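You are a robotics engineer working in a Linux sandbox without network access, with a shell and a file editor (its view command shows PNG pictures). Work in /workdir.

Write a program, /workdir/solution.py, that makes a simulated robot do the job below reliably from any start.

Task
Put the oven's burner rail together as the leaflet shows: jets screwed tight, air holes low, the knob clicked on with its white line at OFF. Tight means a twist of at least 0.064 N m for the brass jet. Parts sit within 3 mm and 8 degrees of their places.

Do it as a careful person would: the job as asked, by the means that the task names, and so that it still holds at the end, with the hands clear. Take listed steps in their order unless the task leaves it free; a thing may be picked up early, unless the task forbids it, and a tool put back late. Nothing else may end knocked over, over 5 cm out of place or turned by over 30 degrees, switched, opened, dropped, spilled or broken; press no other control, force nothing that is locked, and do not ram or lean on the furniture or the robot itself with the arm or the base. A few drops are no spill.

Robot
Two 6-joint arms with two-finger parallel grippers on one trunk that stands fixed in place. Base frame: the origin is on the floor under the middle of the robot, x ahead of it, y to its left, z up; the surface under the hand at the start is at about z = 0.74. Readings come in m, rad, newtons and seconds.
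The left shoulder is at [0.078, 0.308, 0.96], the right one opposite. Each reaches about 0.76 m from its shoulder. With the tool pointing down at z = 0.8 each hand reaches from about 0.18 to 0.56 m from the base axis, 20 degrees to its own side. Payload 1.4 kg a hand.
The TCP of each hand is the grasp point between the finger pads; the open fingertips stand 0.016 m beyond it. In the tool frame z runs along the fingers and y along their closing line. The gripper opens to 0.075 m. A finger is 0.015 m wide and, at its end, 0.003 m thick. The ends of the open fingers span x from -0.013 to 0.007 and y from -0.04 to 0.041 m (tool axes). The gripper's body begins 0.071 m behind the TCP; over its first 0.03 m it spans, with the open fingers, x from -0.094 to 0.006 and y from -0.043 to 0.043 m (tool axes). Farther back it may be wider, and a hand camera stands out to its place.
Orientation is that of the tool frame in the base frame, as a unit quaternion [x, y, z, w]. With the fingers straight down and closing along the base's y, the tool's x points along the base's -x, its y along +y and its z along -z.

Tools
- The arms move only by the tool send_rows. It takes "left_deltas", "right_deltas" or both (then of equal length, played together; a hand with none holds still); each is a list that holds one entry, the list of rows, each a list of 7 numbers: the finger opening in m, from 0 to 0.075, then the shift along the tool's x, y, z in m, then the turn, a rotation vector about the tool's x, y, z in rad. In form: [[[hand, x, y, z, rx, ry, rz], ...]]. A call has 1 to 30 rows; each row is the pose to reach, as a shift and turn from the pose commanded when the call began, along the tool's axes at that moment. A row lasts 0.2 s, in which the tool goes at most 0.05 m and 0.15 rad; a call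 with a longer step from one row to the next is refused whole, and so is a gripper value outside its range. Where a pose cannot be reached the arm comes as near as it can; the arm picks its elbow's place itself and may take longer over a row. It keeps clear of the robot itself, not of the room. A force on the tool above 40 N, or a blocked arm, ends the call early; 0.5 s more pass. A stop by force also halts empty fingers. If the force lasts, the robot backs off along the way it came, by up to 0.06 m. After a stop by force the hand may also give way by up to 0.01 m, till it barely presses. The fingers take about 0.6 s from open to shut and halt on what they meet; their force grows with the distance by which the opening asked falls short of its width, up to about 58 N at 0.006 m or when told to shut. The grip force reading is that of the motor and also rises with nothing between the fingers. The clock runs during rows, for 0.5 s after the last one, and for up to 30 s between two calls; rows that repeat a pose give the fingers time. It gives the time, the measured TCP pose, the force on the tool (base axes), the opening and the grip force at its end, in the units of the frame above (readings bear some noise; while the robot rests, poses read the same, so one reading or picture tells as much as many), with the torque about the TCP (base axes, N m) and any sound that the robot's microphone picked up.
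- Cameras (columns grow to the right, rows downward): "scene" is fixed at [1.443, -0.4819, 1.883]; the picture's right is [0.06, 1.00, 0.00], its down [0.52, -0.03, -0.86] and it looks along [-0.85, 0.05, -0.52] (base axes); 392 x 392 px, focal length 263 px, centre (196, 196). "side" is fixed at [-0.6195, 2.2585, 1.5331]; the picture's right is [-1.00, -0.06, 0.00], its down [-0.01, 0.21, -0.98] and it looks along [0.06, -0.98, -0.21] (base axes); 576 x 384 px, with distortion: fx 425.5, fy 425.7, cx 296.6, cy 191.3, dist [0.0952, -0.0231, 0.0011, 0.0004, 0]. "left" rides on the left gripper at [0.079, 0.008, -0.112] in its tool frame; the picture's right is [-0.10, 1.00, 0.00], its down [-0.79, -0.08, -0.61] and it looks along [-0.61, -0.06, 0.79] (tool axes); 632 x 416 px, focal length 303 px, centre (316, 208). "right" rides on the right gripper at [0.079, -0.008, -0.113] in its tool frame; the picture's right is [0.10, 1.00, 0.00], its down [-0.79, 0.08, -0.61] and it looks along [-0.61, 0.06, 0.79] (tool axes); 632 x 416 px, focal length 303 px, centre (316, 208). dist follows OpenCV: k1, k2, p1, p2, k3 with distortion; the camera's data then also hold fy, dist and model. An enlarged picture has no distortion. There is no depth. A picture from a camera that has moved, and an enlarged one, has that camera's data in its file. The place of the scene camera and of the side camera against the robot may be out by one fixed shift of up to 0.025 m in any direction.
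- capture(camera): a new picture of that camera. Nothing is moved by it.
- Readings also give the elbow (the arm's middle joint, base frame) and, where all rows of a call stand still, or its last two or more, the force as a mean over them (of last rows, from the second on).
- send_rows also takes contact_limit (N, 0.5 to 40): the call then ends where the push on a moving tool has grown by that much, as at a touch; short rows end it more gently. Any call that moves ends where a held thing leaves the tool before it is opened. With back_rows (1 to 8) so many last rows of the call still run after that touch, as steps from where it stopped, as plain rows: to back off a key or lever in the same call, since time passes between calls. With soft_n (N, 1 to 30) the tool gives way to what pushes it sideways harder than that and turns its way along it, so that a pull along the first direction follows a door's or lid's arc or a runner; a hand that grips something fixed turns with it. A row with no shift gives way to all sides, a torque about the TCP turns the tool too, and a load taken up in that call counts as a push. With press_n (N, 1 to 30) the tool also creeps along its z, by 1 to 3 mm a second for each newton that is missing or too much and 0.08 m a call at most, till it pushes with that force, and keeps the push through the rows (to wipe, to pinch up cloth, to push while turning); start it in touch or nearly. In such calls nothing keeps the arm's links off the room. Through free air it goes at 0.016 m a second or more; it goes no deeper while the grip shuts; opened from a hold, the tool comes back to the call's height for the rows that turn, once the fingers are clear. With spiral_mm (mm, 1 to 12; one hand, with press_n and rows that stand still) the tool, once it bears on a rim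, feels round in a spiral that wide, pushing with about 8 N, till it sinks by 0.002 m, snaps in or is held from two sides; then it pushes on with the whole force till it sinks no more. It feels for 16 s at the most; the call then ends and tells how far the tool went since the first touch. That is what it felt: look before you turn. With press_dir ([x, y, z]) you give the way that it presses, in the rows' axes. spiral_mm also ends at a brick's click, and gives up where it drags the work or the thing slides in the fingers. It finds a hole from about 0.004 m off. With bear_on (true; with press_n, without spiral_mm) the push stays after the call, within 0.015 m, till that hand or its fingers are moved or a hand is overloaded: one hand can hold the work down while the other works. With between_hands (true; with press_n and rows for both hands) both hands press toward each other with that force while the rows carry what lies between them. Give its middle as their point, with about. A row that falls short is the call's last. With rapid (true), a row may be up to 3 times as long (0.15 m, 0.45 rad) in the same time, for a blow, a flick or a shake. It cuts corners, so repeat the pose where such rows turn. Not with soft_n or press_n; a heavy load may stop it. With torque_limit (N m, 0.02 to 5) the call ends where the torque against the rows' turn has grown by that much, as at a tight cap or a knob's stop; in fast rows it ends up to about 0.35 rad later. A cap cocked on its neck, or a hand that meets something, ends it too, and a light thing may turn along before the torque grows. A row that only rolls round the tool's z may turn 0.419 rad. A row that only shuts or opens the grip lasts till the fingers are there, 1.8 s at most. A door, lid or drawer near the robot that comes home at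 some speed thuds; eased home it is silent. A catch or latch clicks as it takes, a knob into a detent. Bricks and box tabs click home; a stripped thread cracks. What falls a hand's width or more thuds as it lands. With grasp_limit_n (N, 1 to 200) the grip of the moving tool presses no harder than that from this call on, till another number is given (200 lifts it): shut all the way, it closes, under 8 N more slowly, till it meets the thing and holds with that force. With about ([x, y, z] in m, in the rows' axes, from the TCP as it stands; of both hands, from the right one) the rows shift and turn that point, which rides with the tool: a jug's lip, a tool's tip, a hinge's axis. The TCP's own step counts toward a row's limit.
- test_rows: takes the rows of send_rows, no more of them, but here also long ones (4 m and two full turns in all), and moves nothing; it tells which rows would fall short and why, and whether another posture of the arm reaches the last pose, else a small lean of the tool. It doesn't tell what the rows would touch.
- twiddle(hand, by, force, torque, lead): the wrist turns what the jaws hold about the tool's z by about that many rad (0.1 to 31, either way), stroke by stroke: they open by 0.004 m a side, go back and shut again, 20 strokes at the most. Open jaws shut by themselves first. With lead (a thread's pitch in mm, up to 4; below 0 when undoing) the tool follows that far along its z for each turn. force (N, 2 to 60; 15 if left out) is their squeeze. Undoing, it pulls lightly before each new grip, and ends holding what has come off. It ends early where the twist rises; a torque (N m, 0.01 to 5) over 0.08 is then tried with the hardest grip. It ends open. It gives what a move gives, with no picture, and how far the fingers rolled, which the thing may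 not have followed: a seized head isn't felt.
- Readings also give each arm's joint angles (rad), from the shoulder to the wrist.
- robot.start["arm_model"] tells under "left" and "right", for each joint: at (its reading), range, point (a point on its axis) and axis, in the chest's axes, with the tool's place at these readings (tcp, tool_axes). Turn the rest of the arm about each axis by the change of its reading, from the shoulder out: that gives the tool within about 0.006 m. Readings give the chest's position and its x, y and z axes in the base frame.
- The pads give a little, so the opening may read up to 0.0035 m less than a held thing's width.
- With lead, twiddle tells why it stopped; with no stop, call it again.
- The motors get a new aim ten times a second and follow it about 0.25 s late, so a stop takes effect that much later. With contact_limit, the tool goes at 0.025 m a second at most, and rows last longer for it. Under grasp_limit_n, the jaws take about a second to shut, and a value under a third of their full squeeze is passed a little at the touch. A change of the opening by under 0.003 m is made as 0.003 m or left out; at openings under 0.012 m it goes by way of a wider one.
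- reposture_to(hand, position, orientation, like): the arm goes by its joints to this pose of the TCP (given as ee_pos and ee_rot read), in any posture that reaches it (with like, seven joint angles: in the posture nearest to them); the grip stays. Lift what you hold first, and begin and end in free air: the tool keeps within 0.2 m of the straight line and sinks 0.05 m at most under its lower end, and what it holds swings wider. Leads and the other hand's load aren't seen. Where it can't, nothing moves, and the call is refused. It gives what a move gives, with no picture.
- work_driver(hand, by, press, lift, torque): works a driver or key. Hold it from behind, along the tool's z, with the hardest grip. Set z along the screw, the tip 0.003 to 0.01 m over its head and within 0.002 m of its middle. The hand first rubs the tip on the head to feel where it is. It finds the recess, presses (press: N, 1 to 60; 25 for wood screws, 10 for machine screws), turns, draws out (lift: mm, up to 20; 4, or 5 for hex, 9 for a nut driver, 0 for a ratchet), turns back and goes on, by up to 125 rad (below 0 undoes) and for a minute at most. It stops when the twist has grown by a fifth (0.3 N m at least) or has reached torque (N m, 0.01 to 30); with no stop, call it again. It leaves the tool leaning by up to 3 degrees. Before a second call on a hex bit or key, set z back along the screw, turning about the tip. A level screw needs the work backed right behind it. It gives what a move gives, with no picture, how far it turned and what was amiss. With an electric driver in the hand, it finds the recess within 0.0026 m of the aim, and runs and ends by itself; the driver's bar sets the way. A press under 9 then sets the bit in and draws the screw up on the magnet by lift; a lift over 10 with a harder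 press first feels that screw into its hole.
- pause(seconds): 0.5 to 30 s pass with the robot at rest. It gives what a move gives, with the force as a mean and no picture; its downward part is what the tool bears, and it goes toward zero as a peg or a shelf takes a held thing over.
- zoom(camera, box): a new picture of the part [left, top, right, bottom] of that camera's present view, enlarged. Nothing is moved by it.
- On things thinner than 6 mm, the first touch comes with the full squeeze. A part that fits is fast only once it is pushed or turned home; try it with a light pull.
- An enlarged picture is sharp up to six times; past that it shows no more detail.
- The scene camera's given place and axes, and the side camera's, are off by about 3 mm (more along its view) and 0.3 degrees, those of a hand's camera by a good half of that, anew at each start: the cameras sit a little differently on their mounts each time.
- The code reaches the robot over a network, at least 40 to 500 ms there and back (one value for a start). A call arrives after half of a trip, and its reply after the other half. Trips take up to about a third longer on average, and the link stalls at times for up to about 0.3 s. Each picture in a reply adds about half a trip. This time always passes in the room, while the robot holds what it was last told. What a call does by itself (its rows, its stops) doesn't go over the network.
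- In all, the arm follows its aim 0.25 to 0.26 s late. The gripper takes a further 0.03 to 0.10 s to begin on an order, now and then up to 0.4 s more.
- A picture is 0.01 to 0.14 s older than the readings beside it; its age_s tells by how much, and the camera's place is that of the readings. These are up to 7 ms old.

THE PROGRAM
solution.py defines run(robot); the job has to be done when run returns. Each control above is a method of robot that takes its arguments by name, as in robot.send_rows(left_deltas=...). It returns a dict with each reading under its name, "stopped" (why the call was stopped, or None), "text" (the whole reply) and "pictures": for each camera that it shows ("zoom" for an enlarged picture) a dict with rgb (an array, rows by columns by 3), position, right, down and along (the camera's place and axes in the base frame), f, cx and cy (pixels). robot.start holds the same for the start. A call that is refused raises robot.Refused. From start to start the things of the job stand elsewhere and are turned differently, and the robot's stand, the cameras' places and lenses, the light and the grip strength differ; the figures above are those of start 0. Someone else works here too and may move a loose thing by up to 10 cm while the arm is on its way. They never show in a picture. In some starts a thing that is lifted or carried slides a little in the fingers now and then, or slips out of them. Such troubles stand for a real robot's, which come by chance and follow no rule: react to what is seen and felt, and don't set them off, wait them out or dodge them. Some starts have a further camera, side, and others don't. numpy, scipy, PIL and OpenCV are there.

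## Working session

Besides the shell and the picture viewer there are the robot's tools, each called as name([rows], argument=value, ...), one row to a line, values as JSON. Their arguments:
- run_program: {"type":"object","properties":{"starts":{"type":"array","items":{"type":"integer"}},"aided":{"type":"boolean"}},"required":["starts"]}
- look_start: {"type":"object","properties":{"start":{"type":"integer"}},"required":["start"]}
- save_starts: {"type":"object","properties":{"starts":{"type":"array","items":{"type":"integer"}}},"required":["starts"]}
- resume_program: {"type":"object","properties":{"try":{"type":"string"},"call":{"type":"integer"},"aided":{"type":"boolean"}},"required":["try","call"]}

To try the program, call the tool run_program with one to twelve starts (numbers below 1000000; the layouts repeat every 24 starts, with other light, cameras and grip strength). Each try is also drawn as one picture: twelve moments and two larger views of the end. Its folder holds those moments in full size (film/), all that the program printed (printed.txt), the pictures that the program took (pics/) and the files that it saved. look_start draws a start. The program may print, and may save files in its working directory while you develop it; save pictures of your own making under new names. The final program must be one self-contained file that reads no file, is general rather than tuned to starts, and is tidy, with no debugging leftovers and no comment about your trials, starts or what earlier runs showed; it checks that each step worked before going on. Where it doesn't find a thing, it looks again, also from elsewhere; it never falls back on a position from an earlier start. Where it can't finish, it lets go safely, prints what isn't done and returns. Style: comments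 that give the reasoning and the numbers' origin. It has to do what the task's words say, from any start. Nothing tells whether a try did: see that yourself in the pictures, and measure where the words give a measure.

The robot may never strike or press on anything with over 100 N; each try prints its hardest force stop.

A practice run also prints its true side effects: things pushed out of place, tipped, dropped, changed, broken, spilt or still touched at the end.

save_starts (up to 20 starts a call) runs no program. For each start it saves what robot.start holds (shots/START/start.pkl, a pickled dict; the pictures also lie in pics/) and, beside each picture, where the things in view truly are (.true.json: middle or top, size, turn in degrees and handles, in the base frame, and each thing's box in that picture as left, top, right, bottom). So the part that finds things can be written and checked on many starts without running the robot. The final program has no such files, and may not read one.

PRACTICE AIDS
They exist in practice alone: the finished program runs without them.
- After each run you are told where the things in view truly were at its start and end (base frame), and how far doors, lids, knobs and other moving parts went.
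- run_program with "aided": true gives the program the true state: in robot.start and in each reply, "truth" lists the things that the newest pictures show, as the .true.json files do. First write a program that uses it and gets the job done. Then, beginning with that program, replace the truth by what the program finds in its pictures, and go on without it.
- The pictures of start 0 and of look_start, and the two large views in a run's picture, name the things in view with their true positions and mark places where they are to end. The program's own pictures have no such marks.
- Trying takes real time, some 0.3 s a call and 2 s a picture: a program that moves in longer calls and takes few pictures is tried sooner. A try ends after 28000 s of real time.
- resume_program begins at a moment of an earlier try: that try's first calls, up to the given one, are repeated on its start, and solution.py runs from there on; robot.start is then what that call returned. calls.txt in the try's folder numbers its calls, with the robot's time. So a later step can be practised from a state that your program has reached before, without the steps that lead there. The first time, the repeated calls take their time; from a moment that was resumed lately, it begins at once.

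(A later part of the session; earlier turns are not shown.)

```bash
cd /workdir; cat src/a_geom.py src/b_shapes.py
```

```text
import functools
import itertools

import cv2
import numpy as np
from scipy import ndimage
from scipy.spatial.transform import Rotation

MM = 0.001
DEG = np.pi / 180
EX, EY, UP = np.eye(3)


# ---------------------------------------------------------------------------- geometry

def turn(vector):
    return Rotation.from_rotvec(vector).as_matrix()


def turn_vector(R):
    return Rotation.from_matrix(R).as_rotvec()


def unit(v):
    return v / (np.linalg.norm(v, axis=-1, keepdims=True) + 1e-12)


def wrap(angle):
    return (angle + np.pi) % (2 * np.pi) - np.pi


def heading(v):
    return np.arctan2(v[1], v[0])


def level(angle):
    return np.array([np.cos(angle), np.sin(angle), 0.0])


def elevation(pose):
    """Angle of a thing's z axis above the level: 90 degrees when it stands upright."""
    return np.arcsin(np.clip(pose.R[2, 2], -1, 1))


class Pose:
    """A rigid placement. pose @ pose chains two, pose @ points maps points."""

    def __init__(self, p=(0, 0, 0), R=np.eye(3)):
        self.p, self.R = np.array(p, float), R

    def __matmul__(self, other):
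        if isinstance(other, Pose):
            return Pose(self @ other.p, self.R @ other.R)
        return np.asarray(other, float) @ self.R.T + self.p

    def inv(self):
        return Pose(-self.p @ self.R, self.R.T)

    def shifted(self, d):
        return Pose(self.p + d, self.R)

    def nudged(self, e):
        """Shifted by e[:3] and turned about its own origin by e[3:], in the outer axes."""
        return Pose(self.p + e[:3], turn(e[3:]) @ self.R)

    def swung(self, vector, about):
        Q = turn(vector)
        return Pose(about + Q @ (self.p - about), Q @ self.R)

    def minus(self, other):
        """The nudge that takes other to self."""
        return np.r_[self.p - other.p, turn_vector(self.R @ other.R.T)]


def stations(length, step):
    n = max(2, int(length / step))
    return (np.arange(n)[:, None] + 0.5) / n


def line(a, b, step):
    a, b = np.asarray(a, float), np.asarray(b, float)
    points = a + stations(np.linalg.norm(b - a), step) * (b - a)
    return points, np.broadcast_to(unit(b - a), points.shape)


class Block:
    """A box with rounded edges, sizes in mm."""

    def __init__(self, xs, ys, zs, rounding=0.0, drawn="all"):
        lo, hi = np.array([xs, ys, zs], float).T * MM
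        self.mid, self.half, self.r, self.drawn = (lo + hi) / 2, (hi - lo) / 2, rounding * MM, drawn

    def gap(self, X):
        d = np.abs(X - self.mid) - self.half + self.r
        return np.linalg.norm(np.maximum(d, 0), axis=-1) + np.minimum(d.max(-1), 0) - self.r

    def skin(self):
        return self.mid + self.half * np.array(list(itertools.product((-1, 1), repeat=3)))

    def edges(self, eye, step):
        """Only edges against the background: a rounded crease has no sharp line."""
        core = self.half - self.r
        for a, b, c in {"all": ((0, 1, 2), (1, 0, 2), (2, 0, 1)), "top": ((0, 1, 2), (1, 0, 2)), "none": ()}[self.drawn]:
            for sb, sc in ((1, 1), (-1, 1), (1, -1), (-1, -1))[:4 if self.drawn == "all" else 2]:
                p, run = self.mid.copy(), np.eye(3)[a] * core[a]
                p[[b, c]] += sb * core[b], sc * core[c]
                vb, vc = sb * (eye - p)[b], sc * (eye - p)[c]
                if (vb > 0) != (vc > 0) and core[a] > MM:
                    p[[b, c]] += self.r * unit(np.array([sb * abs(vc), sc * abs(vb)]))
                    yield line(p - run, p + run, step)


class Cone:
    """An upright cylinder or cone from (radius, height) to (radius, height), in mm."""

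    def __init__(self, foot, top, at=(0, 0)):
        (self.r0, self.z0), (self.r1, self.z1) = np.array([foot, top], float) * MM
        self.at = np.r_[at, 0] * MM
        self.slope = (self.r1 - self.r0) / (self.z1 - self.z0)

    def gap(self, X):
        X = X - self.at
        z = X[..., 2]
        side = np.hypot(X[..., 0], X[..., 1]) - np.interp(z, (self.z0, self.z1), (self.r0, self.r1))
        side, ends = side / np.hypot(1, self.slope), np.maximum(self.z0 - z, z - self.z1)
        return np.where((side > 0) & (ends > 0), np.hypot(side, ends), np.maximum(side, ends))

    def skin(self):
        shares = np.linspace(0, 1, 2 + int((self.z1 - self.z0) / (15 * MM)))
        return np.array([self.at + level(a) * (self.r0 + s * (self.r1 - self.r0)) + UP * (self.z0 + s * (self.z1 - self.z0))
                         for s in shares for a in np.arange(0, 360, 22.5) * DEG])

    def edges(self, eye, step):
        e = eye - self.at
        cos = (self.r0 + self.slope * (e[2] - self.z0)) / (np.hypot(e[0], e[1]) + 1e-9)
        for sign in (1, -1) if abs(cos) < 0.95 else ():
            out = level(heading(e) + sign * np.arccos(cos))
            yield line(self.at + out * self.r0 + UP * self.z0, self.at + out * self.r1 + UP * self.z1, step)


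class Ring:
    """A level circle that shows as an edge (radius and height in mm)."""

    def __init__(self, r, z, at=(0, 0)):
        self.r, self.mid = r * MM, np.r_[at, z] * MM

    def edges(self, eye, step):
        a = 2 * np.pi * stations(2 * np.pi * self.r, min(step, self.r / 2))
        yield self.mid + self.r * (np.cos(a) * EX + np.sin(a) * EY), np.cos(a) * EY - np.sin(a) * EX


class Patch:
    """A printed level rectangle, in mm."""

    def __init__(self, xs, ys, z):
        self.corners = np.array([(xs[i], ys[j], z) for i, j in ((0, 0), (1, 0), (1, 1), (0, 1))]) * MM

    def edges(self, eye, step):
        for k in range(4):
            yield line(self.corners[k - 1], self.corners[k], step)


class Shape:
    """A thing as a set of such pieces, within a given radius of its z axis and a height."""

    def __init__(self, name, radius, height, pieces):
        self.name, self.radius, self.height, self.pieces = name, radius * MM, height * MM, pieces
        self.solids = [piece for piece in pieces if hasattr(piece, "gap")]
        self.skin = np.concatenate([solid.skin() for solid in self.solids])
        self.mid = UP * self.height / 2
        self.size = np.hypot(self.radius, self.height / 2)

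    def gap(self, X):
        """Distance of points from the surface, negative inside."""
        return np.min([solid.gap(X) for solid in self.solids], axis=0)

    def edges(self, eye, step):
        found = [edge for piece in self.pieces for edge in piece.edges(eye, step)]
        return tuple(np.concatenate(column) for column in zip(*found))


class Loose(Shape):
    """A loose part. holds: (height on its axis, width, direction of the closing line or None
    for any), in mm. rests: (elevation of its axis, turn about it) in which it can lie, the usual
    first. lean: how far it may lean when let go and still come to stand. Angles in degrees."""

    def __init__(self, name, radius, height, pieces, colour, holds, rests, lean):
        super().__init__(name, radius, height, pieces)
        self.colour, self.rests, self.lean = colour, np.array(rests) * DEG, lean * DEG
        self.holds = [(z * MM, width * MM, across) for z, width, across in holds]
        self.round = all(across is None for _, _, across in holds)

    def resting(self, spot, R):
        """The pose of this orientation with the middle over a spot and the lowest point on it."""
        return Pose(np.r_[spot[:2] - (R @ self.mid)[:2], spot[2] - (self.skin @ R[2]).min()], R)


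# ---------------------------------------------------------------------------- the things
# Sizes were measured in the hand cameras' pictures.

TABLE = 0.74

# The rail's frame: x along the bar, y from the valve toward the bar (which is OFF), z = 0 on the table.
STUDS = [np.array([x, 30, 38]) * MM for x in (-85, 0, 85)]   # their feet, on the bar
SHAFT = np.array([42.6, -36, 29.5]) * MM                     # its foot, on the valve block

RAIL = Shape("burner rail", 150, 47, [
    Block((-135, 135), (-65, 65), (0, 9.7), 1.5, "top"),                 # base plate
    Block((-120.2, 120.2), (12.7, 47.1), (10.3, 38.5), 4.3),             # yellow bar
    Block((14, 71), (-64.6, -7.6), (10, 28.9), 0, "none"),               # valve block ...
    Patch((13.7, 71.3), (-64.9, -7.3), 29.2),                            # ... and its white top
    Patch((-110, -10), (-53.1, -17.1), 10.4),                            # label
    Cone((2.9, 29), (2.9, 40), (42.6, -36)), Ring(1.9, 41.8, (42.6, -36)),
    *(piece for x in (-85, 0, 85) for piece in
      (Cone((3.9, 38), (3.9, 46), (x, 30)), Ring(2.9, 47, (x, 30)), Ring(3.9, 38.3, (x, 30))))])
JET = Loose("brass jet", 9, 22, [
    Cone((8.9, 0), (8.95, 16)), Cone((8.95, 16), (3.9, 22)), Ring(8.9, 0), Ring(8.95, 16), Ring(3.9, 22)],
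    "brass", [(11, 18, None)], [(0, 0), (90, 0), (-90, 0)], 22)
LONG_TUBE, SHORT_TUBE = TUBES = [Loose(name + " mixer tube", 12.4, h, [
    Cone((12.35, 0), (12.35, h)), Ring(12.35, 0), Ring(9.4, 0), Ring(12.35, h), Ring(9.4, h)],
    "grey", [(z, 24.7, None) for z in heights], [(90, 0), (0, 0)], 8)
    for name, h, heights in (("long", 75, (55, 38, 20)), ("short", 50, (36, 18)))]
AIR_HOLE = 22 * MM   # above a tube's lower end
LARGE_HEAD, SMALL_HEAD = (Loose(name + " burner head", r, 26, [
    Cone((18, 0), (18, 12)), Cone((r, 12), (r, 22)), Cone((r, 22), (r / 2, 26)), Ring(18, 0), Ring(r, 12), Ring(r, 22)],
    colour, [(16, 2 * r, None)], [(90, 0), (-90, 0), (0, 0), (tipped, 0)], 25)
    for name, r, colour, tipped in (("large", 28, "grey", 40), ("small", 21, "brass", 14)))
KNOB = Loose("gas knob", 17, 26, [
    Cone((16.9, 0), (16.9, 8)), Ring(16.9, 0), Ring(16.9, 8), Block((-6, 6), (-16, 16), (8, 26), 2, "top"),
    Patch((-1.35, 1.35), (2, 14.8), 26.1)],
    "red", [(18, 12, EX), (18, 32, EY), (8, 34, None)],
    [(90, 0), (-31, 0), (-31, 180), (-3, 90), (-3, -90), (-90, 0)], 25)

# The hand, in the tool frame.
PAD = np.array([1.2, 0, 11]) * MM                    # where a part's axis should cross the pads
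TIPS = np.array([[7, 0, 16], [-4.5, 0, 16]]) * MM    # the corners of the fingers' ends
CAMERA = np.array([79, 0, -112]) * MM


def finger_gap(X, opening):
    """Distance of points from the fingers and the gripper's body, roughly."""
    x, y, z = X[..., 0], np.abs(X[..., 1]) - opening / 2, X[..., 2]
    back = 16 * MM - z
    finger = np.max([x - 7 * MM, (-x - 4.5 * MM - 0.92 * back) / 1.36, -x - 94 * MM, -y, y - 3 * MM - 0.3 * back, -back], axis=0)
    body = np.max([x - 9 * MM, -x - 94 * MM, np.abs(X[..., 1]) - 60 * MM, z + 58 * MM], axis=0)
    return np.minimum(finger, body)


def behind_hand(X, eye, opening):
    """Which points the hand hides from its own camera."""
    length = np.linalg.norm(X - eye, axis=-1, keepdims=True)
    steps = np.linspace(0.07, 0.16, 31)[:, None, None]
    return (finger_gap(eye + np.minimum(steps, length - MM) * (X - eye) / length, opening) < 0.4 * MM).any(0)


@functools.lru_cache
def hand_skin(opening_mm):
    """Points on the hand, and the room that each needs: the tips are placed by sight, while an
    error of 3 degrees moves a point the more the farther back it is."""
    points = [(x, side * (opening_mm / 2 + y), 16 - back) for back in (0, 5, 12, 20, 30, 40, 52, 64, 76)
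              for x in np.linspace(7, -4.5 - 0.92 * back, 2 + back // 12) for y in (0, 3 + 0.28 * back) for side in (1, -1)]
    points += [(x, y, z) for x in np.linspace(-94, 7, 8) for y in np.linspace(-45, 45, 7) for z in (-66, -85, -105, -130)
               if z == -66 or x in (-94, 7) or abs(y) == 45]
    around = unit(np.array([v for v in itertools.product((-1, 0, 1), repeat=3) if any(v)]))
    points = np.concatenate([np.array(points) * MM, CAMERA + around * (22, 28, 22) * MM, CAMERA - (0.04, 0, 0) + around * 16 * MM])
    return points, 1.5 * MM + 0.05 * np.hypot(points[:, 0], points[:, 2] - 16 * MM)
```

```bash
cd /workdir; cat src/c_view.py
```

```text
# ---------------------------------------------------------------------------- seeing

RAY = np.geomspace(0.7, 110, 30)[:, None, None] * MM   # where a line of sight is tested


class View:
    """A picture with the true place of its camera, as well as that is known."""

    def __init__(self, picture, eye, hand, opening):
        self.rgb, self.eye, self.hand, self.opening = picture["rgb"], eye, hand, opening
        self.f, self.centre = picture["f"], np.array([picture["cx"], picture["cy"]]) - 0.5
        self.extent = np.array(self.rgb.shape[1::-1])
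        # In logarithms a step of colour is as high in shadow as in light; the 20 grey
        # levels keep the grain of black areas from counting.
        self.log = np.log(self.rgb.astype(np.float32) + 20)
        self.blurs = {}

    def blurred(self, sigma):
        if sigma not in self.blurs:
            self.blurs[sigma] = cv2.GaussianBlur(self.log, (0, 0), sigma)
        return self.blurs[sigma]

    def pixels(self, X):
        d = self.eye.inv() @ X
        return self.centre + self.f * d[..., :2] / np.maximum(d[..., 2:], MM)

    def pixel_size(self, point):
        return max((point - self.eye.p) @ self.eye.R[:, 2], 0.03) / self.f

    def rays(self, u):
        return np.concatenate([(u - self.centre) / self.f, np.ones(u.shape[:-1] + (1,))], -1) @ self.eye.R.T

    def on_plane(self, u, z):
        rays = self.rays(u)
        return self.eye.p + rays * (z - self.eye.p[2]) / np.minimum(rays[..., 2:], -1e-3)

    def sample(self, image, u):
        u = u.astype(np.float32)
        return cv2.remap(image, u[..., 0], u[..., 1], cv2.INTER_LINEAR, borderMode=cv2.BORDER_REPLICATE)

    def open_to(self, X, others=()):
        """Which points are in the picture and hidden neither by the fingers nor by others."""
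        u = self.pixels(X)
        seen = ((u > 4) & (u < self.extent - 5)).all(-1) & ~behind_hand(self.hand.inv() @ X, self.hand.inv() @ self.eye.p, self.opening)
        sight = X + RAY * unit(self.eye.p - X)
        for shape, pose in others:
            near = np.linalg.norm(sight - pose @ shape.mid, axis=-1) < shape.size
            hidden = np.zeros(near.shape, bool)
            hidden[near] = shape.gap(pose.inv() @ sight[near]) < -0.1 * MM
            seen &= ~hidden.any(0)
        return seen

    def outline(self, shape, pose, others=(), spacing=7):
        """Visible edge points in the shape's frame, their pixels and their normals in the picture."""
        step = spacing * self.pixel_size(pose @ shape.mid)
        points, tangents = shape.edges(pose.inv() @ self.eye.p, step)
        X = pose @ points
        u = self.pixels(X)
        run = self.pixels(pose @ (points + tangents * step / spacing)) - u
        keep = self.open_to(X, [(shape, pose), *others]) & (np.linalg.norm(run, axis=1) > 0.2)
        return points[keep], u[keep], unit(run[keep])[:, ::-1] * (1, -1)

    def find_edges(self, u, normals, reach):
        """Offset along each normal to the best edge within reach pixels, and that edge's height."""
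        s = np.arange(-reach - 2, reach + 2.1, 0.5)
        image, profile = self.blurred(0.9 if reach < 7 else 1.6), 0
        for aside in (-2, 0, 2):
            at = (u + aside * normals[:, ::-1] * (1, -1))[:, None] + s[:, None] * normals[:, None]
            profile = profile + self.sample(image, at) / 3
        rise, s = np.linalg.norm(profile[:, 4:] - profile[:, :-4], axis=2), s[2:-2]
        a, b, c = rise[:, :-2], rise[:, 1:-1], rise[:, 2:]
        merit = np.sqrt(b) * ((b >= a) & (b > c)) * np.exp(-0.5 * (s[1:-1] / (0.8 * reach)) ** 2)
        k = np.arange(len(u)), merit.argmax(1)
        offset = s[1:-1][k[1]] + 0.25 * (a - c)[k] / np.minimum((a - 2 * b + c)[k], -1e-9)
        return offset, b[k] * (merit[k] > 0)

    def edge_field(self, scale):
        """Direction of the edges at 1/scale of the size, as a complex number of the doubled
        angle (so that light-dark and dark-light count alike), of length near 1 on a clear edge."""
        small = cv2.resize(self.log, None, fx=1 / scale, fy=1 / scale, interpolation=cv2.INTER_AREA)
        small = cv2.GaussianBlur(small, (0, 0), 0.9)
        g = (cv2.Sobel(small, -1, 1, 0) + 1j * cv2.Sobel(small, -1, 0, 1)) / 8
        return ((g * g).sum(2) / ((np.abs(g) ** 2).sum(2) + 0.05 ** 2)).astype(np.complex64)


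def search(view, shape, guesses, spread, radius, grain, others):
    """Slide the outline of each guess over the picture, up to radius (m) from where it is
    expected, in steps of grain (m). Gives the guesses moved to their best match, best first."""
    mid = guesses[0] @ shape.mid
    scale = max(1.0, grain / view.pixel_size(mid))
    n = int(radius / view.pixel_size(mid) / scale) + 1
    field = np.pad(view.edge_field(scale), n + 2)
    ranked, prior = [], np.linalg.inv(spread[:3, :3])
    for guess in guesses:
        _, u, normals = view.outline(shape, guess, others, spacing=2.5 * scale)
        total = np.zeros((2 * n + 1, 2 * n + 1), np.complex64)
        for (col, row), normal in zip(np.round((u + 0.5) / scale - 0.5).astype(int) + 2, normals):
            total += field[row:row + 2 * n + 1, col:col + 2 * n + 1] * np.complex64(complex(*normal) ** -2)
        row, col = np.unravel_index(total.real.argmax(), total.shape)
        mid = guess @ shape.mid
        ray = view.rays(view.pixels(mid) + scale * np.array([col - n, row - n]))
        there = view.eye.p + ray * (ray @ prior @ (mid - view.eye.p)) / (ray @ prior @ ray)   # the likeliest point on it
        ranked.append((total.real.max() / (len(u) + 8), guess.shifted(there - mid)))
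    return [pose for _, pose in sorted(ranked, key=lambda entry: -entry[0])]


class Fit:
    """A measured pose, its covariance, and the share of the outline that lies on edges."""

    def __init__(self, pose, cov=None, match=0.0, count=0):
        self.pose, self.cov, self.match, self.count = pose, cov, match, count


def fit(views, shape, guess, spread, reach, others=()):
    """Draw the outline of a shape onto the edges in the views, starting within reach (m) of
    them. spread is the covariance of the guess; it holds what the pictures can't tell."""
    pose, prior = guess, np.linalg.inv(spread)
    for shrink in (1, 0.7, 0.5, 0.35, 0.2, 0.1, 0.1):
        rows = []
        for view in views:
            points, u, normals = view.outline(shape, pose, others)
            if len(points):
                size = view.pixel_size(pose @ shape.mid)
                within = int(np.clip(reach * shrink / size, 3, 40))
                offset, height = view.find_edges(u, normals, within)
                slopes = [((view.pixels(pose.nudged(e) @ points) - u) * normals).sum(1) / 1e-5 for e in 1e-5 * np.eye(6)]
                # Neighbouring points share their errors (0.4 px of grain, 0.12 mm of shape),
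                # so each is given three times that.
                error = np.full(len(u), np.hypot(0.4, 0.12 * MM / size))
                rows.append(np.column_stack([*slopes, offset, height, error, np.maximum(within / 4, error)]))
        if sum(map(len, rows)) < 12:
            return Fit(guess)
        rows = np.concatenate(rows)
        A, (offset, height, error, slack) = rows[:, :6], rows[:, 6:].T
        clear = height ** 2 / (height ** 2 + 0.06 ** 2)
        step = np.zeros(6)
        for _ in range(5):
            weight = clear / (1 + ((offset - A @ step) / (1.5 * slack)) ** 2) ** 2 / (3 * error) ** 2
            cov = np.linalg.inv(A.T * weight @ A + prior)
            step = cov @ (A.T * weight @ offset - prior @ pose.minus(guess))
        pose = pose.nudged(step)
    match = np.mean(clear * np.exp(-0.5 * ((offset - A @ step) / (1.5 * error)) ** 2))
    # A thing of another size fits too, at another distance; so a long way from the guess counts against it.
    way = pose.minus(guess)
    return Fit(pose, cov, match - 0.01 * max(way @ prior @ way - 6, 0), len(rows))


def locate(views, shape, guesses, spread, radius, others=()):
    """The best Fit of a shape within radius (m) of some guesses; the first view leads."""
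    grain = max(0.5 * MM, shape.size / 70)
    fits = [fit(views[:1], shape, pose, spread, 3.5 * grain, others)
            for pose in search(views[0], shape, guesses, spread, radius, grain, others)[:3]]
    best = max(fits, key=lambda f: f.match)
    return fit(views, shape, best.pose, spread, 1.5 * MM, others) if shape is RAIL else best


def spread_of(shift_mm, turn_deg, axes=np.eye(3)):
    """A covariance from standard deviations along and about some axes."""
    Q = np.kron(np.eye(2), axes)
    return Q @ np.diag(np.r_[np.ones(3) * shift_mm * MM, np.ones(3) * turn_deg * DEG] ** 2) @ Q.T


def air_hole_vote(view, shape, pose):
    """Positive if a tube shows an air hole near its z = 0 end, negative near the other, else 0.
    Steel looks the same all along its length, so a hole is what differs from 7.5 mm up and down."""
    eye = pose.inv() @ view.eye.p
    rim = np.array([level(heading(eye) + a) for a in np.arange(-66, 67, 3) * DEG]) * shape.radius
    contrast = []
    for z in (AIR_HOLE, shape.height - AIR_HOLE):
        X = pose @ (rim + UP * (z + np.array([-7.5, 7.5, -1.5, 0, 1.5])[:, None, None] * MM))
        below, above, *hole = view.sample(view.blurred(0.9), view.pixels(X)).mean(-1)
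        dark = np.minimum(below, above) - np.mean(hole, axis=0) - np.abs(below - above)
        seen = view.open_to(X.reshape(-1, 3)).reshape(5, -1).all(0)
        contrast.append(ndimage.uniform_filter1d(np.maximum(dark, 0) * seen, 5, mode="constant").max())
    return np.sign(contrast[0] - contrast[1]) * (max(contrast) > 0.2 + 2 * min(contrast))


def colours(view):
    """Masks of a whole picture. Yellowness (log green - log blue) is the same all over the wood,
    in light and shade: 0.25 above that of the grey gripper. Brass lies 0.4 higher still."""
    log = cv2.GaussianBlur(np.log(view.rgb.astype(np.float32) + 8), (0, 0), 1.0)
    red, yellow, light = log[..., 0] - log[..., 1], log[..., 1] - log[..., 2], log[..., 1]
    u = np.mgrid[2:view.extent[0]:4, 2:view.extent[1]:4].T
    far = view.eye.p + 0.3 * unit(view.rays(u)).reshape(-1, 3)
    hand = behind_hand(view.hand.inv() @ far, view.hand.inv() @ view.eye.p, view.opening).reshape(u.shape[:2])
    hand = cv2.resize(hand.astype(np.uint8), tuple(view.extent)) > 0
    above_grey = yellow - np.median(yellow[hand])
    wood = (above_grey > 0.1) & (above_grey < 0.5) & ~hand
    wood |= not wood.any()
    red, yellow, light = (x - np.median(x[wood]) for x in (red, yellow, light))
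    clear = ~ndimage.binary_dilation(hand, iterations=6)
    return {"wood": (np.abs(yellow) < 0.11) & (np.abs(red) < 0.15) & ~hand, "clear": clear,
            "brass": (yellow > 0.22) & (red < 0.45), "red": (red > 0.4) & (yellow < 0.15),
            "grey": (yellow < -0.11) & (red < 0.1) & clear, "black": (yellow < -0.08) & (red < 0.1) & (light < -0.8) & clear}


def silhouette(view, shape, pose, rim):
    """Mask of a thing in a picture, widened by rim (m)."""
    mask = np.zeros(view.rgb.shape[:2], np.uint8)
    for solid in shape.solids:
        X = pose @ solid.skin()
        if ((view.eye.inv() @ X)[:, 2] > 0.02).all():
            hull = cv2.convexHull(view.pixels(X).astype(np.int32))
            cv2.fillConvexPoly(mask, hull, 1)
            cv2.polylines(mask, [hull], True, 1, 1 + int(2 * rim / view.pixel_size(X.mean(0))))
    return mask > 0
```

```bash
cd /workdir; cat src/d_arm.py
```

```text
# ---------------------------------------------------------------------------- the arms

JOINTS = [0, 1, 3, 4, 5, 6]      # entry 2 of the seven readings never moves
# How far each joint trails its aim before it overcomes its friction (measured, rad).
PLAY = np.array([6, 25, 20, 17, 12, 12]) * 1e-3


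class Mishap(Exception):
    """A step didn't work out; the job looks again and tries anew."""


def pointing(azimuth, tilt):
    """Hand orientation: fingers tilted from straight down toward the azimuth, with the
    camera on the opposite side and the closing line level."""
    return turn(UP * azimuth) @ turn(-EY * tilt) @ np.diag([-1.0, 1.0, -1.0])


class Kinematics:
    """The arm of arm_model: a yaw joint, three parallel pitch joints, a side swing, a roll."""

    def __init__(self, start, side):
        model, chest = start["arm_model"][side], np.array(start["chest position"])
        self.at, self.limits = np.array(model["at"])[JOINTS], np.array(model["range"])[JOINTS]
        self.points, self.axes = np.array(model["point"])[JOINTS] + chest, unit(np.array(model["axis"])[JOINTS])
        self.tool = Pose(model["tcp"] + chest, Rotation.from_matrix(np.array(model["tool_axes"]).T).as_matrix())
        self.base, pitch, swing, roll = self.points[0], self.axes[1], self.axes[4], self.axes[5]
        self.out = np.cross(pitch, UP)
        wrist = self.points[5] + roll * ((self.points[4] - self.points[5]) @ roll)
        self.wrist = self.tool.inv() @ wrist
        # The pitch joints work in one plane; there, points are written as up + i * outward.
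        flat = [(x - self.base) @ (UP + 1j * self.out) for x in (*self.points[1:4], wrist)]
        self.shoulder, self.links = flat[0], np.diff(flat)
        self.frame = np.array([pitch, swing, np.cross(pitch, swing)]).T
        self.roll_sign = np.sign(self.frame[:, 2] @ roll)
        self.swing_zero = np.arcsin(self.roll_sign * roll @ pitch)
        self.to_frame = self.tool.R.T @ turn(swing * self.swing_zero) @ self.frame

    def forward(self, q):
        """The tool's pose and its Jacobian."""
        chain, axes, points = Pose(), [], []
        for axis, point, R in zip(self.axes, self.points, turn(self.axes * (q - self.at)[:, None])):
            axes.append(chain.R @ axis)
            points.append(chain @ point)
            chain = chain @ Pose(point - R @ point, R)
        pose = chain @ self.tool
        return pose, np.vstack([np.cross(axes, pose.p - points).T, np.transpose(axes)])

    def inverse(self, pose):
        """Joint angles for a pose, elbow up; None if it is too far."""
        w = pose @ self.wrist - self.base
        yaw = wrap(heading(w) - heading(self.out))
        M = self.frame.T @ turn(-yaw * UP) @ pose.R @ self.to_frame
        pitch, swing, roll = np.arctan2(-M[1, 2], M[2, 2]), np.arcsin(np.clip(M[0, 2], -1, 1)), np.arctan2(-M[0, 1], M[0, 0])
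        a, b, c = self.links
        target = w[2] + 1j * np.hypot(w[0], w[1]) - c * np.exp(1j * pitch) - self.shoulder
        cos = (abs(target) ** 2 - abs(a) ** 2 - abs(b) ** 2) / (2 * abs(a) * abs(b))
        if abs(cos) > 1:
            return None
        elbow = np.arccos(cos) - np.angle(b / a)
        shoulder = np.angle(target / (a + b * np.exp(1j * elbow)))
        q = self.at + (yaw * self.axes[0, 2], shoulder, elbow, pitch - shoulder - elbow, swing - self.swing_zero, roll * self.roll_sign)
        q[5] = wrap(q[5])
        return q

    def leeway(self, q):
        """Angle to the nearest joint limit. The controller falls short with the elbow under
        0.4 rad from straight, and folded past 2.5 rad the hand nears the robot's body."""
        if q is None:
            return -1.0
        return min((q - self.limits[:, 0]).min(), (self.limits[:, 1] - q).min(), (q[2] - 0.4) / 2, 2.6 - q[2])


class Calibration:
    """Kalman filter for how far each hand truly is from its readings, and for where the rail
    lies. The rail lies level on the table, so each sight of it tells about both."""

    # Per arm: joint offsets, their change per rad, the pitch joints' sag, a shift of the tool.
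    PRIOR = np.r_[np.array([0.7, 1.5, 1.5, 2, 1.5, 3.5]) * DEG, np.full(6, 0.7 * DEG), np.full(3, 1 * DEG), np.full(3, 2 * MM)]
    REST = spread_of(1.5, 0.5)   # what this model leaves unexplained
    SLOT = {"left": slice(3, 21), "right": slice(21, 39)}

    def __init__(self):
        self.state = np.zeros(39)
        self.cov = np.diag(np.r_[0, 0, 0, self.PRIOR, self.PRIOR] ** 2)
        self.rail = None

    def basis(self, arm, q):
        pose, J = arm.kin.forward(q)
        bend = np.cumsum(q[1:4])
        sag = np.r_[np.sin(bend[0]) - 0.5, np.sin(bend[1]) - 0.9, np.tanh(3 * (2.7 - bend[2]))]
        return np.hstack([J, J * (q - (0.3, 0.5, 1.5, 0.8, 1.6, 0)), J[:, 1:4] * sag, np.vstack([pose.R, np.zeros((3, 3))])])

    def error(self, arm, q):
        return self.basis(arm, q) @ self.state[self.SLOT[arm.side]]

    def release_rail(self, pose):
        """The rail has moved to about this pose."""
        self.rail = Pose((*pose.p[:2], TABLE), turn(UP * heading(pose.R[:, 0])))
        self.cov[:3], self.cov[:, :3] = 0, 0
        self.cov[:3, :3] = np.diag([0.05, 0.05, 0.3]) ** 2

    def observe(self, arm, seen):
        """Take in a Fit of the rail from the arm's present pose."""
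        if self.rail is None:
            self.release_rail(seen.pose)
        lever = np.eye(6)
        lever[:3, 3:] = np.cross(seen.pose.p - arm.pose.p, np.eye(3))
        H = np.zeros((6, len(self.state)))
        H[:, self.SLOT[arm.side]] = lever @ self.basis(arm, arm.q)
        H[(0, 1, 5), (0, 1, 2)] = -1
        noise = seen.cov + lever @ self.REST @ lever.T
        miss = self.rail.minus(seen.pose)
        if miss @ np.linalg.solve(H @ self.cov @ H.T + noise, miss) > 30:
            self.release_rail(seen.pose)
            miss = self.rail.minus(seen.pose)
        gain = self.cov @ H.T @ np.linalg.inv(H @ self.cov @ H.T + noise)
        self.state += gain @ miss
        self.cov -= gain @ H @ self.cov
        self.rail = self.rail.nudged(np.r_[self.state[:2], 0, 0, 0, self.state[2]])
        self.state[:3] = 0


class Arm:
    """One arm, moved in true poses; `read` and `aim` are in the motors' own terms."""

    def __init__(self, robot, side, calibration):
        self.robot, self.side, self.calibration = robot, side, calibration
        self.kin = Kinematics(robot.start, side)
        self.take(robot.start)
        self.aim, self.grip = self.read, 0.075
        picture = robot.start["pictures"][side]
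        self.mount = self.read.inv() @ camera_pose(picture)
        self.lens = {key: picture[key] for key in ("f", "cx", "cy")} | {"rgb": picture["rgb"]}

    def take(self, reply):
        self.reply = reply
        self.read = Pose(reply[self.side + "_ee_pos"], Rotation.from_quat(reply[self.side + "_ee_rot"]).as_matrix())
        self.q = np.array(reply[self.side + "_joint angles"])[JOINTS]
        self.opening = reply[self.side + "_opening"]
        self.force = np.array(reply[self.side + "_contact_force"])

    @property
    def pose(self):
        return self.read.nudged(self.calibration.error(self, self.q))

    def joints_for(self, pose):
        """Readings at which the hand truly has this pose; None if out of reach."""
        q = self.kin.inverse(pose)
        for _ in range(2):
            if q is not None:
                q = self.kin.inverse(pose.nudged(-self.calibration.error(self, q)))
        return q

    def pose_at(self, q):
        return self.kin.forward(q)[0].nudged(self.calibration.error(self, q))

    def send(self, aims, **options):
        """Play rows that go through these aims. Gives why they ended early, or None."""
        for first in range(0, len(aims), 30):
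            chunk = aims[first:first + 30]
            steps = [self.aim.inv() @ aim for aim in chunk]
            rows = [[self.grip, *step.p.tolist(), *turn_vector(step.R).tolist()] for step in steps]
            reply = self.robot.send_rows(**{self.side + "_deltas": [rows]}, **options)
            self.take(reply)
            self.aim = chunk[-1]
            if reply["stopped"] or "out of reach" in reply["text"]:
                self.aim = self.read   # the robot has dropped the rest and holds about here
                if not options:
                    raise Mishap(reply["stopped"] or "the arm fell short")
                return reply["stopped"] or "the arm fell short"

    def aims_for(self, qs, step=0.04):
        """Aims for a row of joint vectors, with more put in where a row would be too long."""
        # The model is tied to the readings here, so that its small errors drop out.
        here = self.kin.inverse(self.aim)
        aims, last, last_q = [], self.aim, self.q if here is None else here
        for q in qs:
            far = self.kin.forward(q)[0].minus(last)
            n = int(max(np.linalg.norm(far[:3]) / step, np.linalg.norm(far[3:]) / 0.125)) + 1
            aims += [self.kin.forward(last_q + (q - last_q) * k / n)[0] for k in range(1, n + 1)]
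            last, last_q = aims[-1], q
        return aims

    def follow(self, qs, step=0.04, **options):
        """Go through joint vectors, each joint's aim leading by what its friction holds it back."""
        moves = np.diff([self.kin.inverse(self.read), *qs], axis=0)
        led = [q + 0.8 * PLAY * np.clip(move / 0.004, -1, 1) for q, move in zip(qs, moves)]
        aims = self.aims_for(led, step)
        return self.send(aims + aims[-1:], **options)

    def straight(self, goal, step=0.02, start=None):
        """Joint vectors along the straight way to a true pose."""
        start = start or self.pose
        way = goal.minus(start)
        n = int(max(np.linalg.norm(way[:3]) / step, np.linalg.norm(way[3:]) / 0.12)) + 1
        qs = [self.joints_for(start.nudged(way * k / n)) for k in range(1, n + 1)]
        if any(q is None for q in qs):
            raise Mishap("the way is out of reach")
        return qs

    def shake(self, qs, fade=True, **options):
        """Go through joint vectors while all aims swing to and fro by a little more than the
        friction. The joints hardly move with it, but it centres them on the mean aim: they
        end about 0.5 mm from it rather than 8 mm, and they give way to a light push."""
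        sizes = [1.4] * len(qs) + [1.3, 1.15, 1.0, 0.85, 0.7] * fade
        qs = list(qs) + [qs[-1]] * 5 * fade
        swing = PLAY * (1.3, 1.15, -1.15, 1.2, 1.2, 1.2)
        swung = [q + swing * size * (-1) ** k for k, (q, size) in enumerate(zip(qs, sizes)) for _ in range(2)]
        return self.send(self.aims_for(swung + qs[-1:]), **options)

    def settle(self, goal, step=0.02):
        """Come to rest at a true pose in free air."""
        self.shake(self.straight(goal, step))
        # Most of what is left is the arm's sag. Counting from nearer the reading allows for it next time.
        self.aim = self.aim.nudged(0.7 * self.read.minus(self.aim))

    def set_grip(self, opening, force=None):
        self.grip = float(opening)
        return self.send([self.aim], **({"grasp_limit_n": force} if force else {}))

    def view_from(self, pose):
        """What a picture from this true pose would cover; it has no pixels of its own."""
        return View(self.lens, pose @ self.mount, pose, self.opening)

    def look(self, point=None, radius=None):
        """A picture: whole, or enlarged to show radius (m) about a point."""
        if point is None:
            picture = self.robot.capture(camera=self.side)["pictures"][self.side]
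        else:
            whole = self.view_from(self.pose)
            # Past six times an enlargement shows no more detail.
            half = whole.extent / 2 * np.clip(radius / whole.pixel_size(point) / (whole.extent[1] / 2), 1 / 6, 1)
            mid = np.clip(whole.pixels(point), half, whole.extent - half)
            box = np.round(np.r_[mid - half, mid + half]).astype(int).tolist()
            picture = self.robot.zoom(camera=self.side, box=box)["pictures"]["zoom"]
        return View(picture, self.pose @ self.mount, self.pose, self.opening)


def camera_pose(picture):
    axes = np.array([picture["right"], picture["down"], picture["along"]]).T
    return Pose(picture["position"], Rotation.from_matrix(axes).as_matrix())
```

```bash
cd /workdir; cat src/e_world.py src/f_planner.py
```

```text
# ---------------------------------------------------------------------------- what is where

class Part:
    def __init__(self, shape, pose):
        self.shape, self.pose = shape, pose
        self.mounted = False
        self.ends_known = shape not in TUBES   # a tube's outline doesn't tell which end has the air holes

    @property
    def mid(self):
        return self.pose @ self.shape.mid


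class World:
    """The rail, the parts, and a map of whatever else stands on the table."""

    CELL = 0.01
    CORNER = np.array([0.0, -0.7, TABLE])
    GRID = CORNER + CELL * np.moveaxis(np.mgrid[:95, :155, :34], 0, -1)

    def __init__(self, calibration):
        self.calibration, self.parts = calibration, []
        self.empty = np.zeros(self.GRID.shape[:3], bool)
        self.clutter = np.ones(self.GRID.shape[:3])   # distance from those other things

    @property
    def rail(self):
        return self.calibration.rail

    def things(self, but=None):
        parts = [(part.shape, part.pose) for part in self.parts if part is not but]
        return parts if self.rail is None or but is RAIL else [(RAIL, self.rail), *parts]

    def floor(self, point):
        """Height of what a part at this place lies on: the table or the rail."""
        column = np.r_[point[:2], TABLE] + UP * np.arange(40)[:, None] * MM
        return column[np.flatnonzero(np.r_[True, RAIL.gap(self.rail.inv() @ column[1:]) <= 0])[-1], 2]

    def carve(self, views):
        """Where a line of sight ends on wood or on a known thing, it has met nothing else.
        Things stand on the table, so all above such a line is empty as well."""
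        low = self.GRID[:, :, :18]
        for view in views:
            masks = colours(view)
            known = np.any([silhouette(view, *thing, 7 * MM) for thing in self.things()], axis=0)
            free = ndimage.binary_erosion(ndimage.binary_opening(~(masks["wood"] | known)) == 0, iterations=4) & masks["clear"]
            col, row = np.moveaxis(np.clip(view.pixels(low), 0, view.extent - 1).astype(int), -1, 0)
            self.empty[:, :, :18] |= free[row, col]
        self.empty = np.logical_or.accumulate(self.empty, axis=2)
        # Nearer than the first wood lies the table's edge, with nothing on it.
        on_table = np.logical_or.accumulate(self.empty[:, :, :1], axis=0)
        solid = ndimage.binary_opening(~self.empty & on_table, np.ones((2, 2, 1)))
        self.clutter = (ndimage.distance_transform_edt(~solid) - 0.5) * self.CELL

    def rooms(self, X, needs):
        """How much more room than they need these points have: from the table, the clutter and each thing."""
        cells = np.clip(np.round((X - self.CORNER) / self.CELL).astype(int), 0, np.array(self.clutter.shape) - 1)
        rooms = [(X[:, 2] - TABLE - needs).min(), (self.clutter[tuple(cells.T)] - needs).min()]
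        for shape, pose in self.things():
            near = (np.linalg.norm(X - pose @ shape.mid, axis=1) < shape.size + 0.04) & (X[:, 2] < pose.p[2] + shape.height + 0.06)
            if near.any():
                rooms.append((shape.gap(pose.inv() @ X[near]) - needs[near]).min())
        return np.array(rooms)

    def hand_rooms(self, hand, opening, load=None):
        points, needs = hand_skin(round(opening / MM))
        if load is not None:
            points, needs = np.r_[points, load], np.r_[needs, np.zeros(len(load))]
        return self.rooms(hand @ points, needs)

    def bare_spots(self, but=None):
        """Points of the table, and how far each is from any thing and from the table's edge."""
        points = self.GRID[::2, ::2, 0].reshape(-1, 3)
        room = ndimage.distance_transform_edt(self.empty[:, :, 0])[::2, ::2].ravel() * self.CELL
        for shape, pose in self.things(but):
            room = np.minimum(room, shape.gap(pose.inv() @ (points + UP * 8 * MM)))
        return points, room


# ---------------------------------------------------------------------------- choosing poses

AZIMUTHS = np.arange(-180, 180, 15) * DEG
TILTS = np.array([-45, -38, -32, -20, -10, 0, 10, 20, 28, 35, 40, 45, 52, 58]) * DEG
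SPARE = 18 * MM    # the fingers open this much wider than a part
MOVE = 4.0         # the cost of one more pick and place, against 0 to 1 for a cramped pose


def opening_for(width):
    return min(width + SPARE, 0.075)


def tilt_of(hand):
    return np.arctan2(-hand.R[2, 0], -hand.R[2, 2])


class Seat:
    """Where a part belongs on the rail. guide: how far the stud, jet, tube or shaft reaches into it."""

    def __init__(self, name, shape, foot, guide, base=None):
        self.name, self.shape, self.foot, self.guide, self.base = name, shape, foot, guide * MM, base
        self.part = None


class Hold:
    """A part in a hand: its pose in the tool frame, and its width between the fingers."""

    def __init__(self, arm, part, pose, width):
        self.arm, self.part, self.shape, self.pose, self.width = arm, part, part.shape, pose, width

    def key(self):
        """Holds with the same key lead to the same hand poses."""
        axes = self.pose.R[:, 2 if self.shape.round else 1:]
        return (self.arm.side, *np.round(axes.ravel() * 20), *np.round(self.pose.p / (3 * MM)))


class Planner:
    """Finds hand poses that are in reach and clear of everything, and ranks them by a cost."""

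    def __init__(self, world, arms):
        self.world, self.arms = world, arms

    def cost(self, arm, hand, opening, rise=0.0):
        """inf for a pose that can't be taken, or can't be reached from rise (m) above."""
        if arm.kin.leeway(arm.kin.inverse(hand)) < -0.1:
            return np.inf
        q = arm.joints_for(hand)
        leeway = arm.kin.leeway(q)
        if leeway > 0.05 and rise:
            leeway = min(leeway, arm.kin.leeway(arm.joints_for(hand.shifted(UP * rise))) + 0.02)
        if leeway <= 0.05:
            return np.inf
        rooms = self.world.hand_rooms(hand, opening)
        if rooms.min() < 0:
            return np.inf
        # At a tilt of 20 degrees the camera sees under what the hand holds, and still looks down on it.
        return ((np.maximum(1 - rooms / 0.015, 0) ** 2).sum() + max(1 - leeway / 0.25, 0)
                + 0.5 * abs(tilt_of(hand) - 20 * DEG) + 0.1 * abs(q[5]))

    def picks(self, part):
        """(cost, hand pose, Hold) for the ways to pick a part up, cheapest first."""
        shape, pose, best = part.shape, part.pose, {}
        standing, floor = abs(elevation(pose)) > 75 * DEG, (pose @ shape.skin)[:, 2].min()
        for height, width, across in shape.holds:
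            # The closing line is level, and square to the part's axis.
            if standing and across is None:
                azimuths = AZIMUTHS
            elif standing or across is None:
                azimuths = heading(np.cross(pose.R @ across, UP) if standing else pose.R[:, 2]) + np.array([0, np.pi])
            else:
                continue
            for arm, azimuth, tilt in itertools.product(self.arms, azimuths, TILTS):
                R = pointing(azimuth, tilt)
                hand = Pose(pose @ (UP * height) - R @ PAD, R)
                hand = hand.shifted(UP * max(floor + 3.5 * MM - (hand @ TIPS)[:, 2].min(), 0))
                cost = self.cost(arm, hand, opening_for(width), clearing(hand, part))
                hold = Hold(arm, part, hand.inv() @ pose, width)
                cost += 0.5 * (across is None and not shape.round)   # the knob's skirt is a narrow hold
                if cost < best.get(hold.key(), (np.inf,))[0]:
                    best[hold.key()] = cost, hand, hold
        return sorted(best.values(), key=lambda pick: pick[0])

    def mounting(self, hold, seat):
        """(cost, hand pose) of the best way to put a held part on its seat; inf if there is none."""
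        hands = [self.world.rail @ Pose(seat.foot, turn(UP * a)) @ hold.pose.inv() for a in (AZIMUTHS if hold.shape.round else [0])]
        if not -25 * DEG < tilt_of(hands[0]) < 47 * DEG:
            return np.inf, None
        costs = np.array([self.cost(hold.arm, hand, opening_for(hold.width), seat.guide + 0.03) for hand in hands])
        if hold.shape is JET:
            # Screwing needs room to swing the hand about the stud; the more, the fewer strokes.
            runs, _ = ndimage.label(np.isfinite(costs[np.arange(-12, 36) % 24]))
            swing = np.bincount(runs)[runs[12:36]]
            costs = np.where(swing >= 4, costs + 8 / swing, np.inf)
        return costs.min(), hands[costs.argmin()]

    def spots(self, arm, part, seat, near):
        """(cost, point) for roomy places on the table, from where the work can go on."""
        points, room = self.world.bare_spots(part)
        goal = self.world.rail @ seat.foot
        nearest = min(self.arms, key=lambda other: np.linalg.norm(other.kin.base - goal))
        costs = 2 * np.linalg.norm((points - near)[:, :2], axis=1) + np.maximum(1 - (room - part.shape.size) / 0.06, 0)
        for user in (arm, nearest):
            # Between 0.28 and 0.42 m from the shoulder a hand can tilt both ways.
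            costs += 8 * np.maximum(np.abs(np.linalg.norm((points - user.kin.base)[:, :2], axis=1) - 0.35) - 0.07, 0)
        costs[room < part.shape.radius + 0.025] = np.inf
        for _ in range(10):
            k = costs.argmin()
            if np.isfinite(costs[k]):
                yield costs[k], points[k]
            costs[np.linalg.norm(points - points[k], axis=1) < 0.05] = np.inf

    def settings(self, hold, spot):
        """(cost, hand pose, Part as it would then rest) for the ways to set a held part down at a spot."""
        shape, found = hold.shape, []
        for tilt in TILTS:
            raised = elevation(Pose(R=pointing(0, tilt)) @ hold.pose)
            rest = 90 * DEG if raised > 90 * DEG - shape.lean else 0.0
            if rest or abs(raised - 5 * DEG) < 15 * DEG:
                for azimuth in AZIMUTHS:
                    pose = shape.resting(spot, pointing(azimuth, tilt) @ hold.pose.R)
                    hand, axis = pose @ hold.pose.inv(), pose.R[:, 2]
                    if (hand @ TIPS)[:, 2].min() < spot[2] + 2 * MM:
                        hand = hand.shifted(UP * (spot[2] + 2 * MM - (hand @ TIPS)[:, 2].min()))
                    cost = self.cost(hold.arm, hand, opening_for(hold.width), 0.04) + 2 * abs(raised - rest)
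                    if np.isfinite(cost):
                        fallen = turn(np.cross(axis, UP if rest else level(heading(axis)))) @ pose.R
                        found.append((cost + MOVE * (not rest), hand, Part(shape, shape.resting(spot, fallen))))
        return sorted(found, key=lambda setting: setting[0])

    def goes_on(self, part, seat):
        """Whether the next move could mount this part or, if it lies, stand it up."""
        for _, _, hold in self.picks(part):
            if elevation(part.pose) > 75 * DEG:
                if np.isfinite(self.mounting(hold, seat)[0]):
                    return True
            elif any(elevation(then.pose) > 75 * DEG for _, _, then in self.settings(hold, np.r_[part.mid[:2], TABLE])):
                return True
        return False

    def setting(self, hold, seat, near, bound=np.inf, known=None):
        """(cost, hand pose, resting Part) of the best way to set a held part down, if it is below bound."""
        best, known = (bound, None, None), {} if known is None else known
        for spot_cost, spot in self.spots(hold.arm, hold.part, seat, near):
            if MOVE + spot_cost >= best[0]:
                break
            for cost, hand, then in self.settings(hold, spot):
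                cost += MOVE + spot_cost
                if cost >= best[0]:
                    break
                axes = then.pose.R[:, 2 if hold.shape.round else 1:]
                key = (*spot, *np.round(axes.ravel() * 3))
                if key not in known:
                    known[key] = self.goes_on(then, seat)
                cost += 1.5 * MOVE * (not known[key])
                if cost < best[0]:
                    best = cost, hand, then
        return best

    def plan(self, parts, seat):
        """(hand pose, Hold) for picking up the part that is easiest to bring on toward a seat."""
        picks = sorted((pick for part in parts for pick in self.picks(part)), key=lambda pick: pick[0])
        best, chosen, known = np.inf, None, {}
        for direct in (True, False):
            for cost, hand, hold in picks:
                if cost + MOVE * (not direct) < best:
                    self.world.parts.remove(hold.part)
                    cost += (self.mounting(hold, seat) if direct else self.setting(hold, seat, hold.part.mid, best - cost, known))[0]
                    self.world.parts.append(hold.part)
                    if cost < best - 1e-6:
                        best, chosen = cost, (hand, hold)
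        return chosen

    def lookouts(self, point, distance):
        """(arm, hand pose) from which a point shows beside the fingers, from sides 50 degrees apart."""
        for aside in np.array([0, 50, -50, 100, -100]) * DEG:
            for arm in sorted(self.arms, key=lambda arm: np.linalg.norm(arm.kin.base - point)):
                axes = [pointing(heading(point - arm.kin.base) + aside, tilt * DEG) for tilt in (10, 20, 0, 30, -15, 40)]
                hands = (Pose(point - R[:, 2] * distance, R) for R in axes)
                hand = next((h for h in hands if np.isfinite(self.cost(arm, h, 0.075)) and self.world.hand_rooms(h, 0.075).min() > 0.012), None)
                if hand:
                    yield arm, hand
                    break

    def route(self, arm, goal, load=None):
        """Joint vectors to a pose: up, across as low as leaves 15 mm to spare, and down."""
        start, opening, best = arm.pose, max(arm.grip, arm.opening), (-np.inf, None)
        ends = min(self.world.hand_rooms(pose, opening, load).min() for pose in (start, goal))
        for height in np.arange(min(start.p[2], goal.p[2]), TABLE + 0.31, 0.02):
            first, last = raised(arm, start, height), raised(arm, goal, height)
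            try:
                up, down = arm.straight(first, 0.025), arm.straight(goal, 0.025, last)
            except Mishap:
                continue
            qa, qb = up[-1], arm.joints_for(last)
            if qb is None:
                continue
            # Rows of 0.1 rad keep the hand under 0.04 m a row.
            across = list(np.linspace(qa, qb, 2 + int(max(np.abs(qb - qa).max() / 0.11, np.linalg.norm(last.p - first.p) / 0.03))))
            least = [min(self.world.hand_rooms(arm.pose_at(q), opening, load).min() for q in leg) for leg in (across, up + down)]
            spare = min(least[0] - 0.015, least[1] - min(ends, 0.008) + 0.004)
            if spare > best[0]:
                best = spare, up + across + across[-1:] + down
            if spare >= 0:
                break
        if best[0] < -0.015:
            raise Mishap("no clear way for the hand")
        return best[1]


def clearing(hand, part):
    """How far above its hold a hand must be for its fingertips to clear the part."""
    return max((part.pose @ part.shape.skin)[:, 2].max() + 0.012 - (hand @ TIPS)[:, 2].min(), 0.025)


def raised(arm, pose, height):
    """A pose lifted to a height, and drawn toward the shoulder if it is out of reach up there."""
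    if height <= pose.p[2]:
        return pose
    pose = pose.shifted(UP * (height - pose.p[2]))
    inward = level(heading(arm.kin.base - pose.p))
    poses = (pose.shifted(inward * d) for d in (0, 0.01, 0.02, 0.035, 0.05, 0.07, 0.1, -0.02, -0.05))
    return next((p for p in poses if arm.kin.leeway(arm.joints_for(p)) > 0.04), pose)
```

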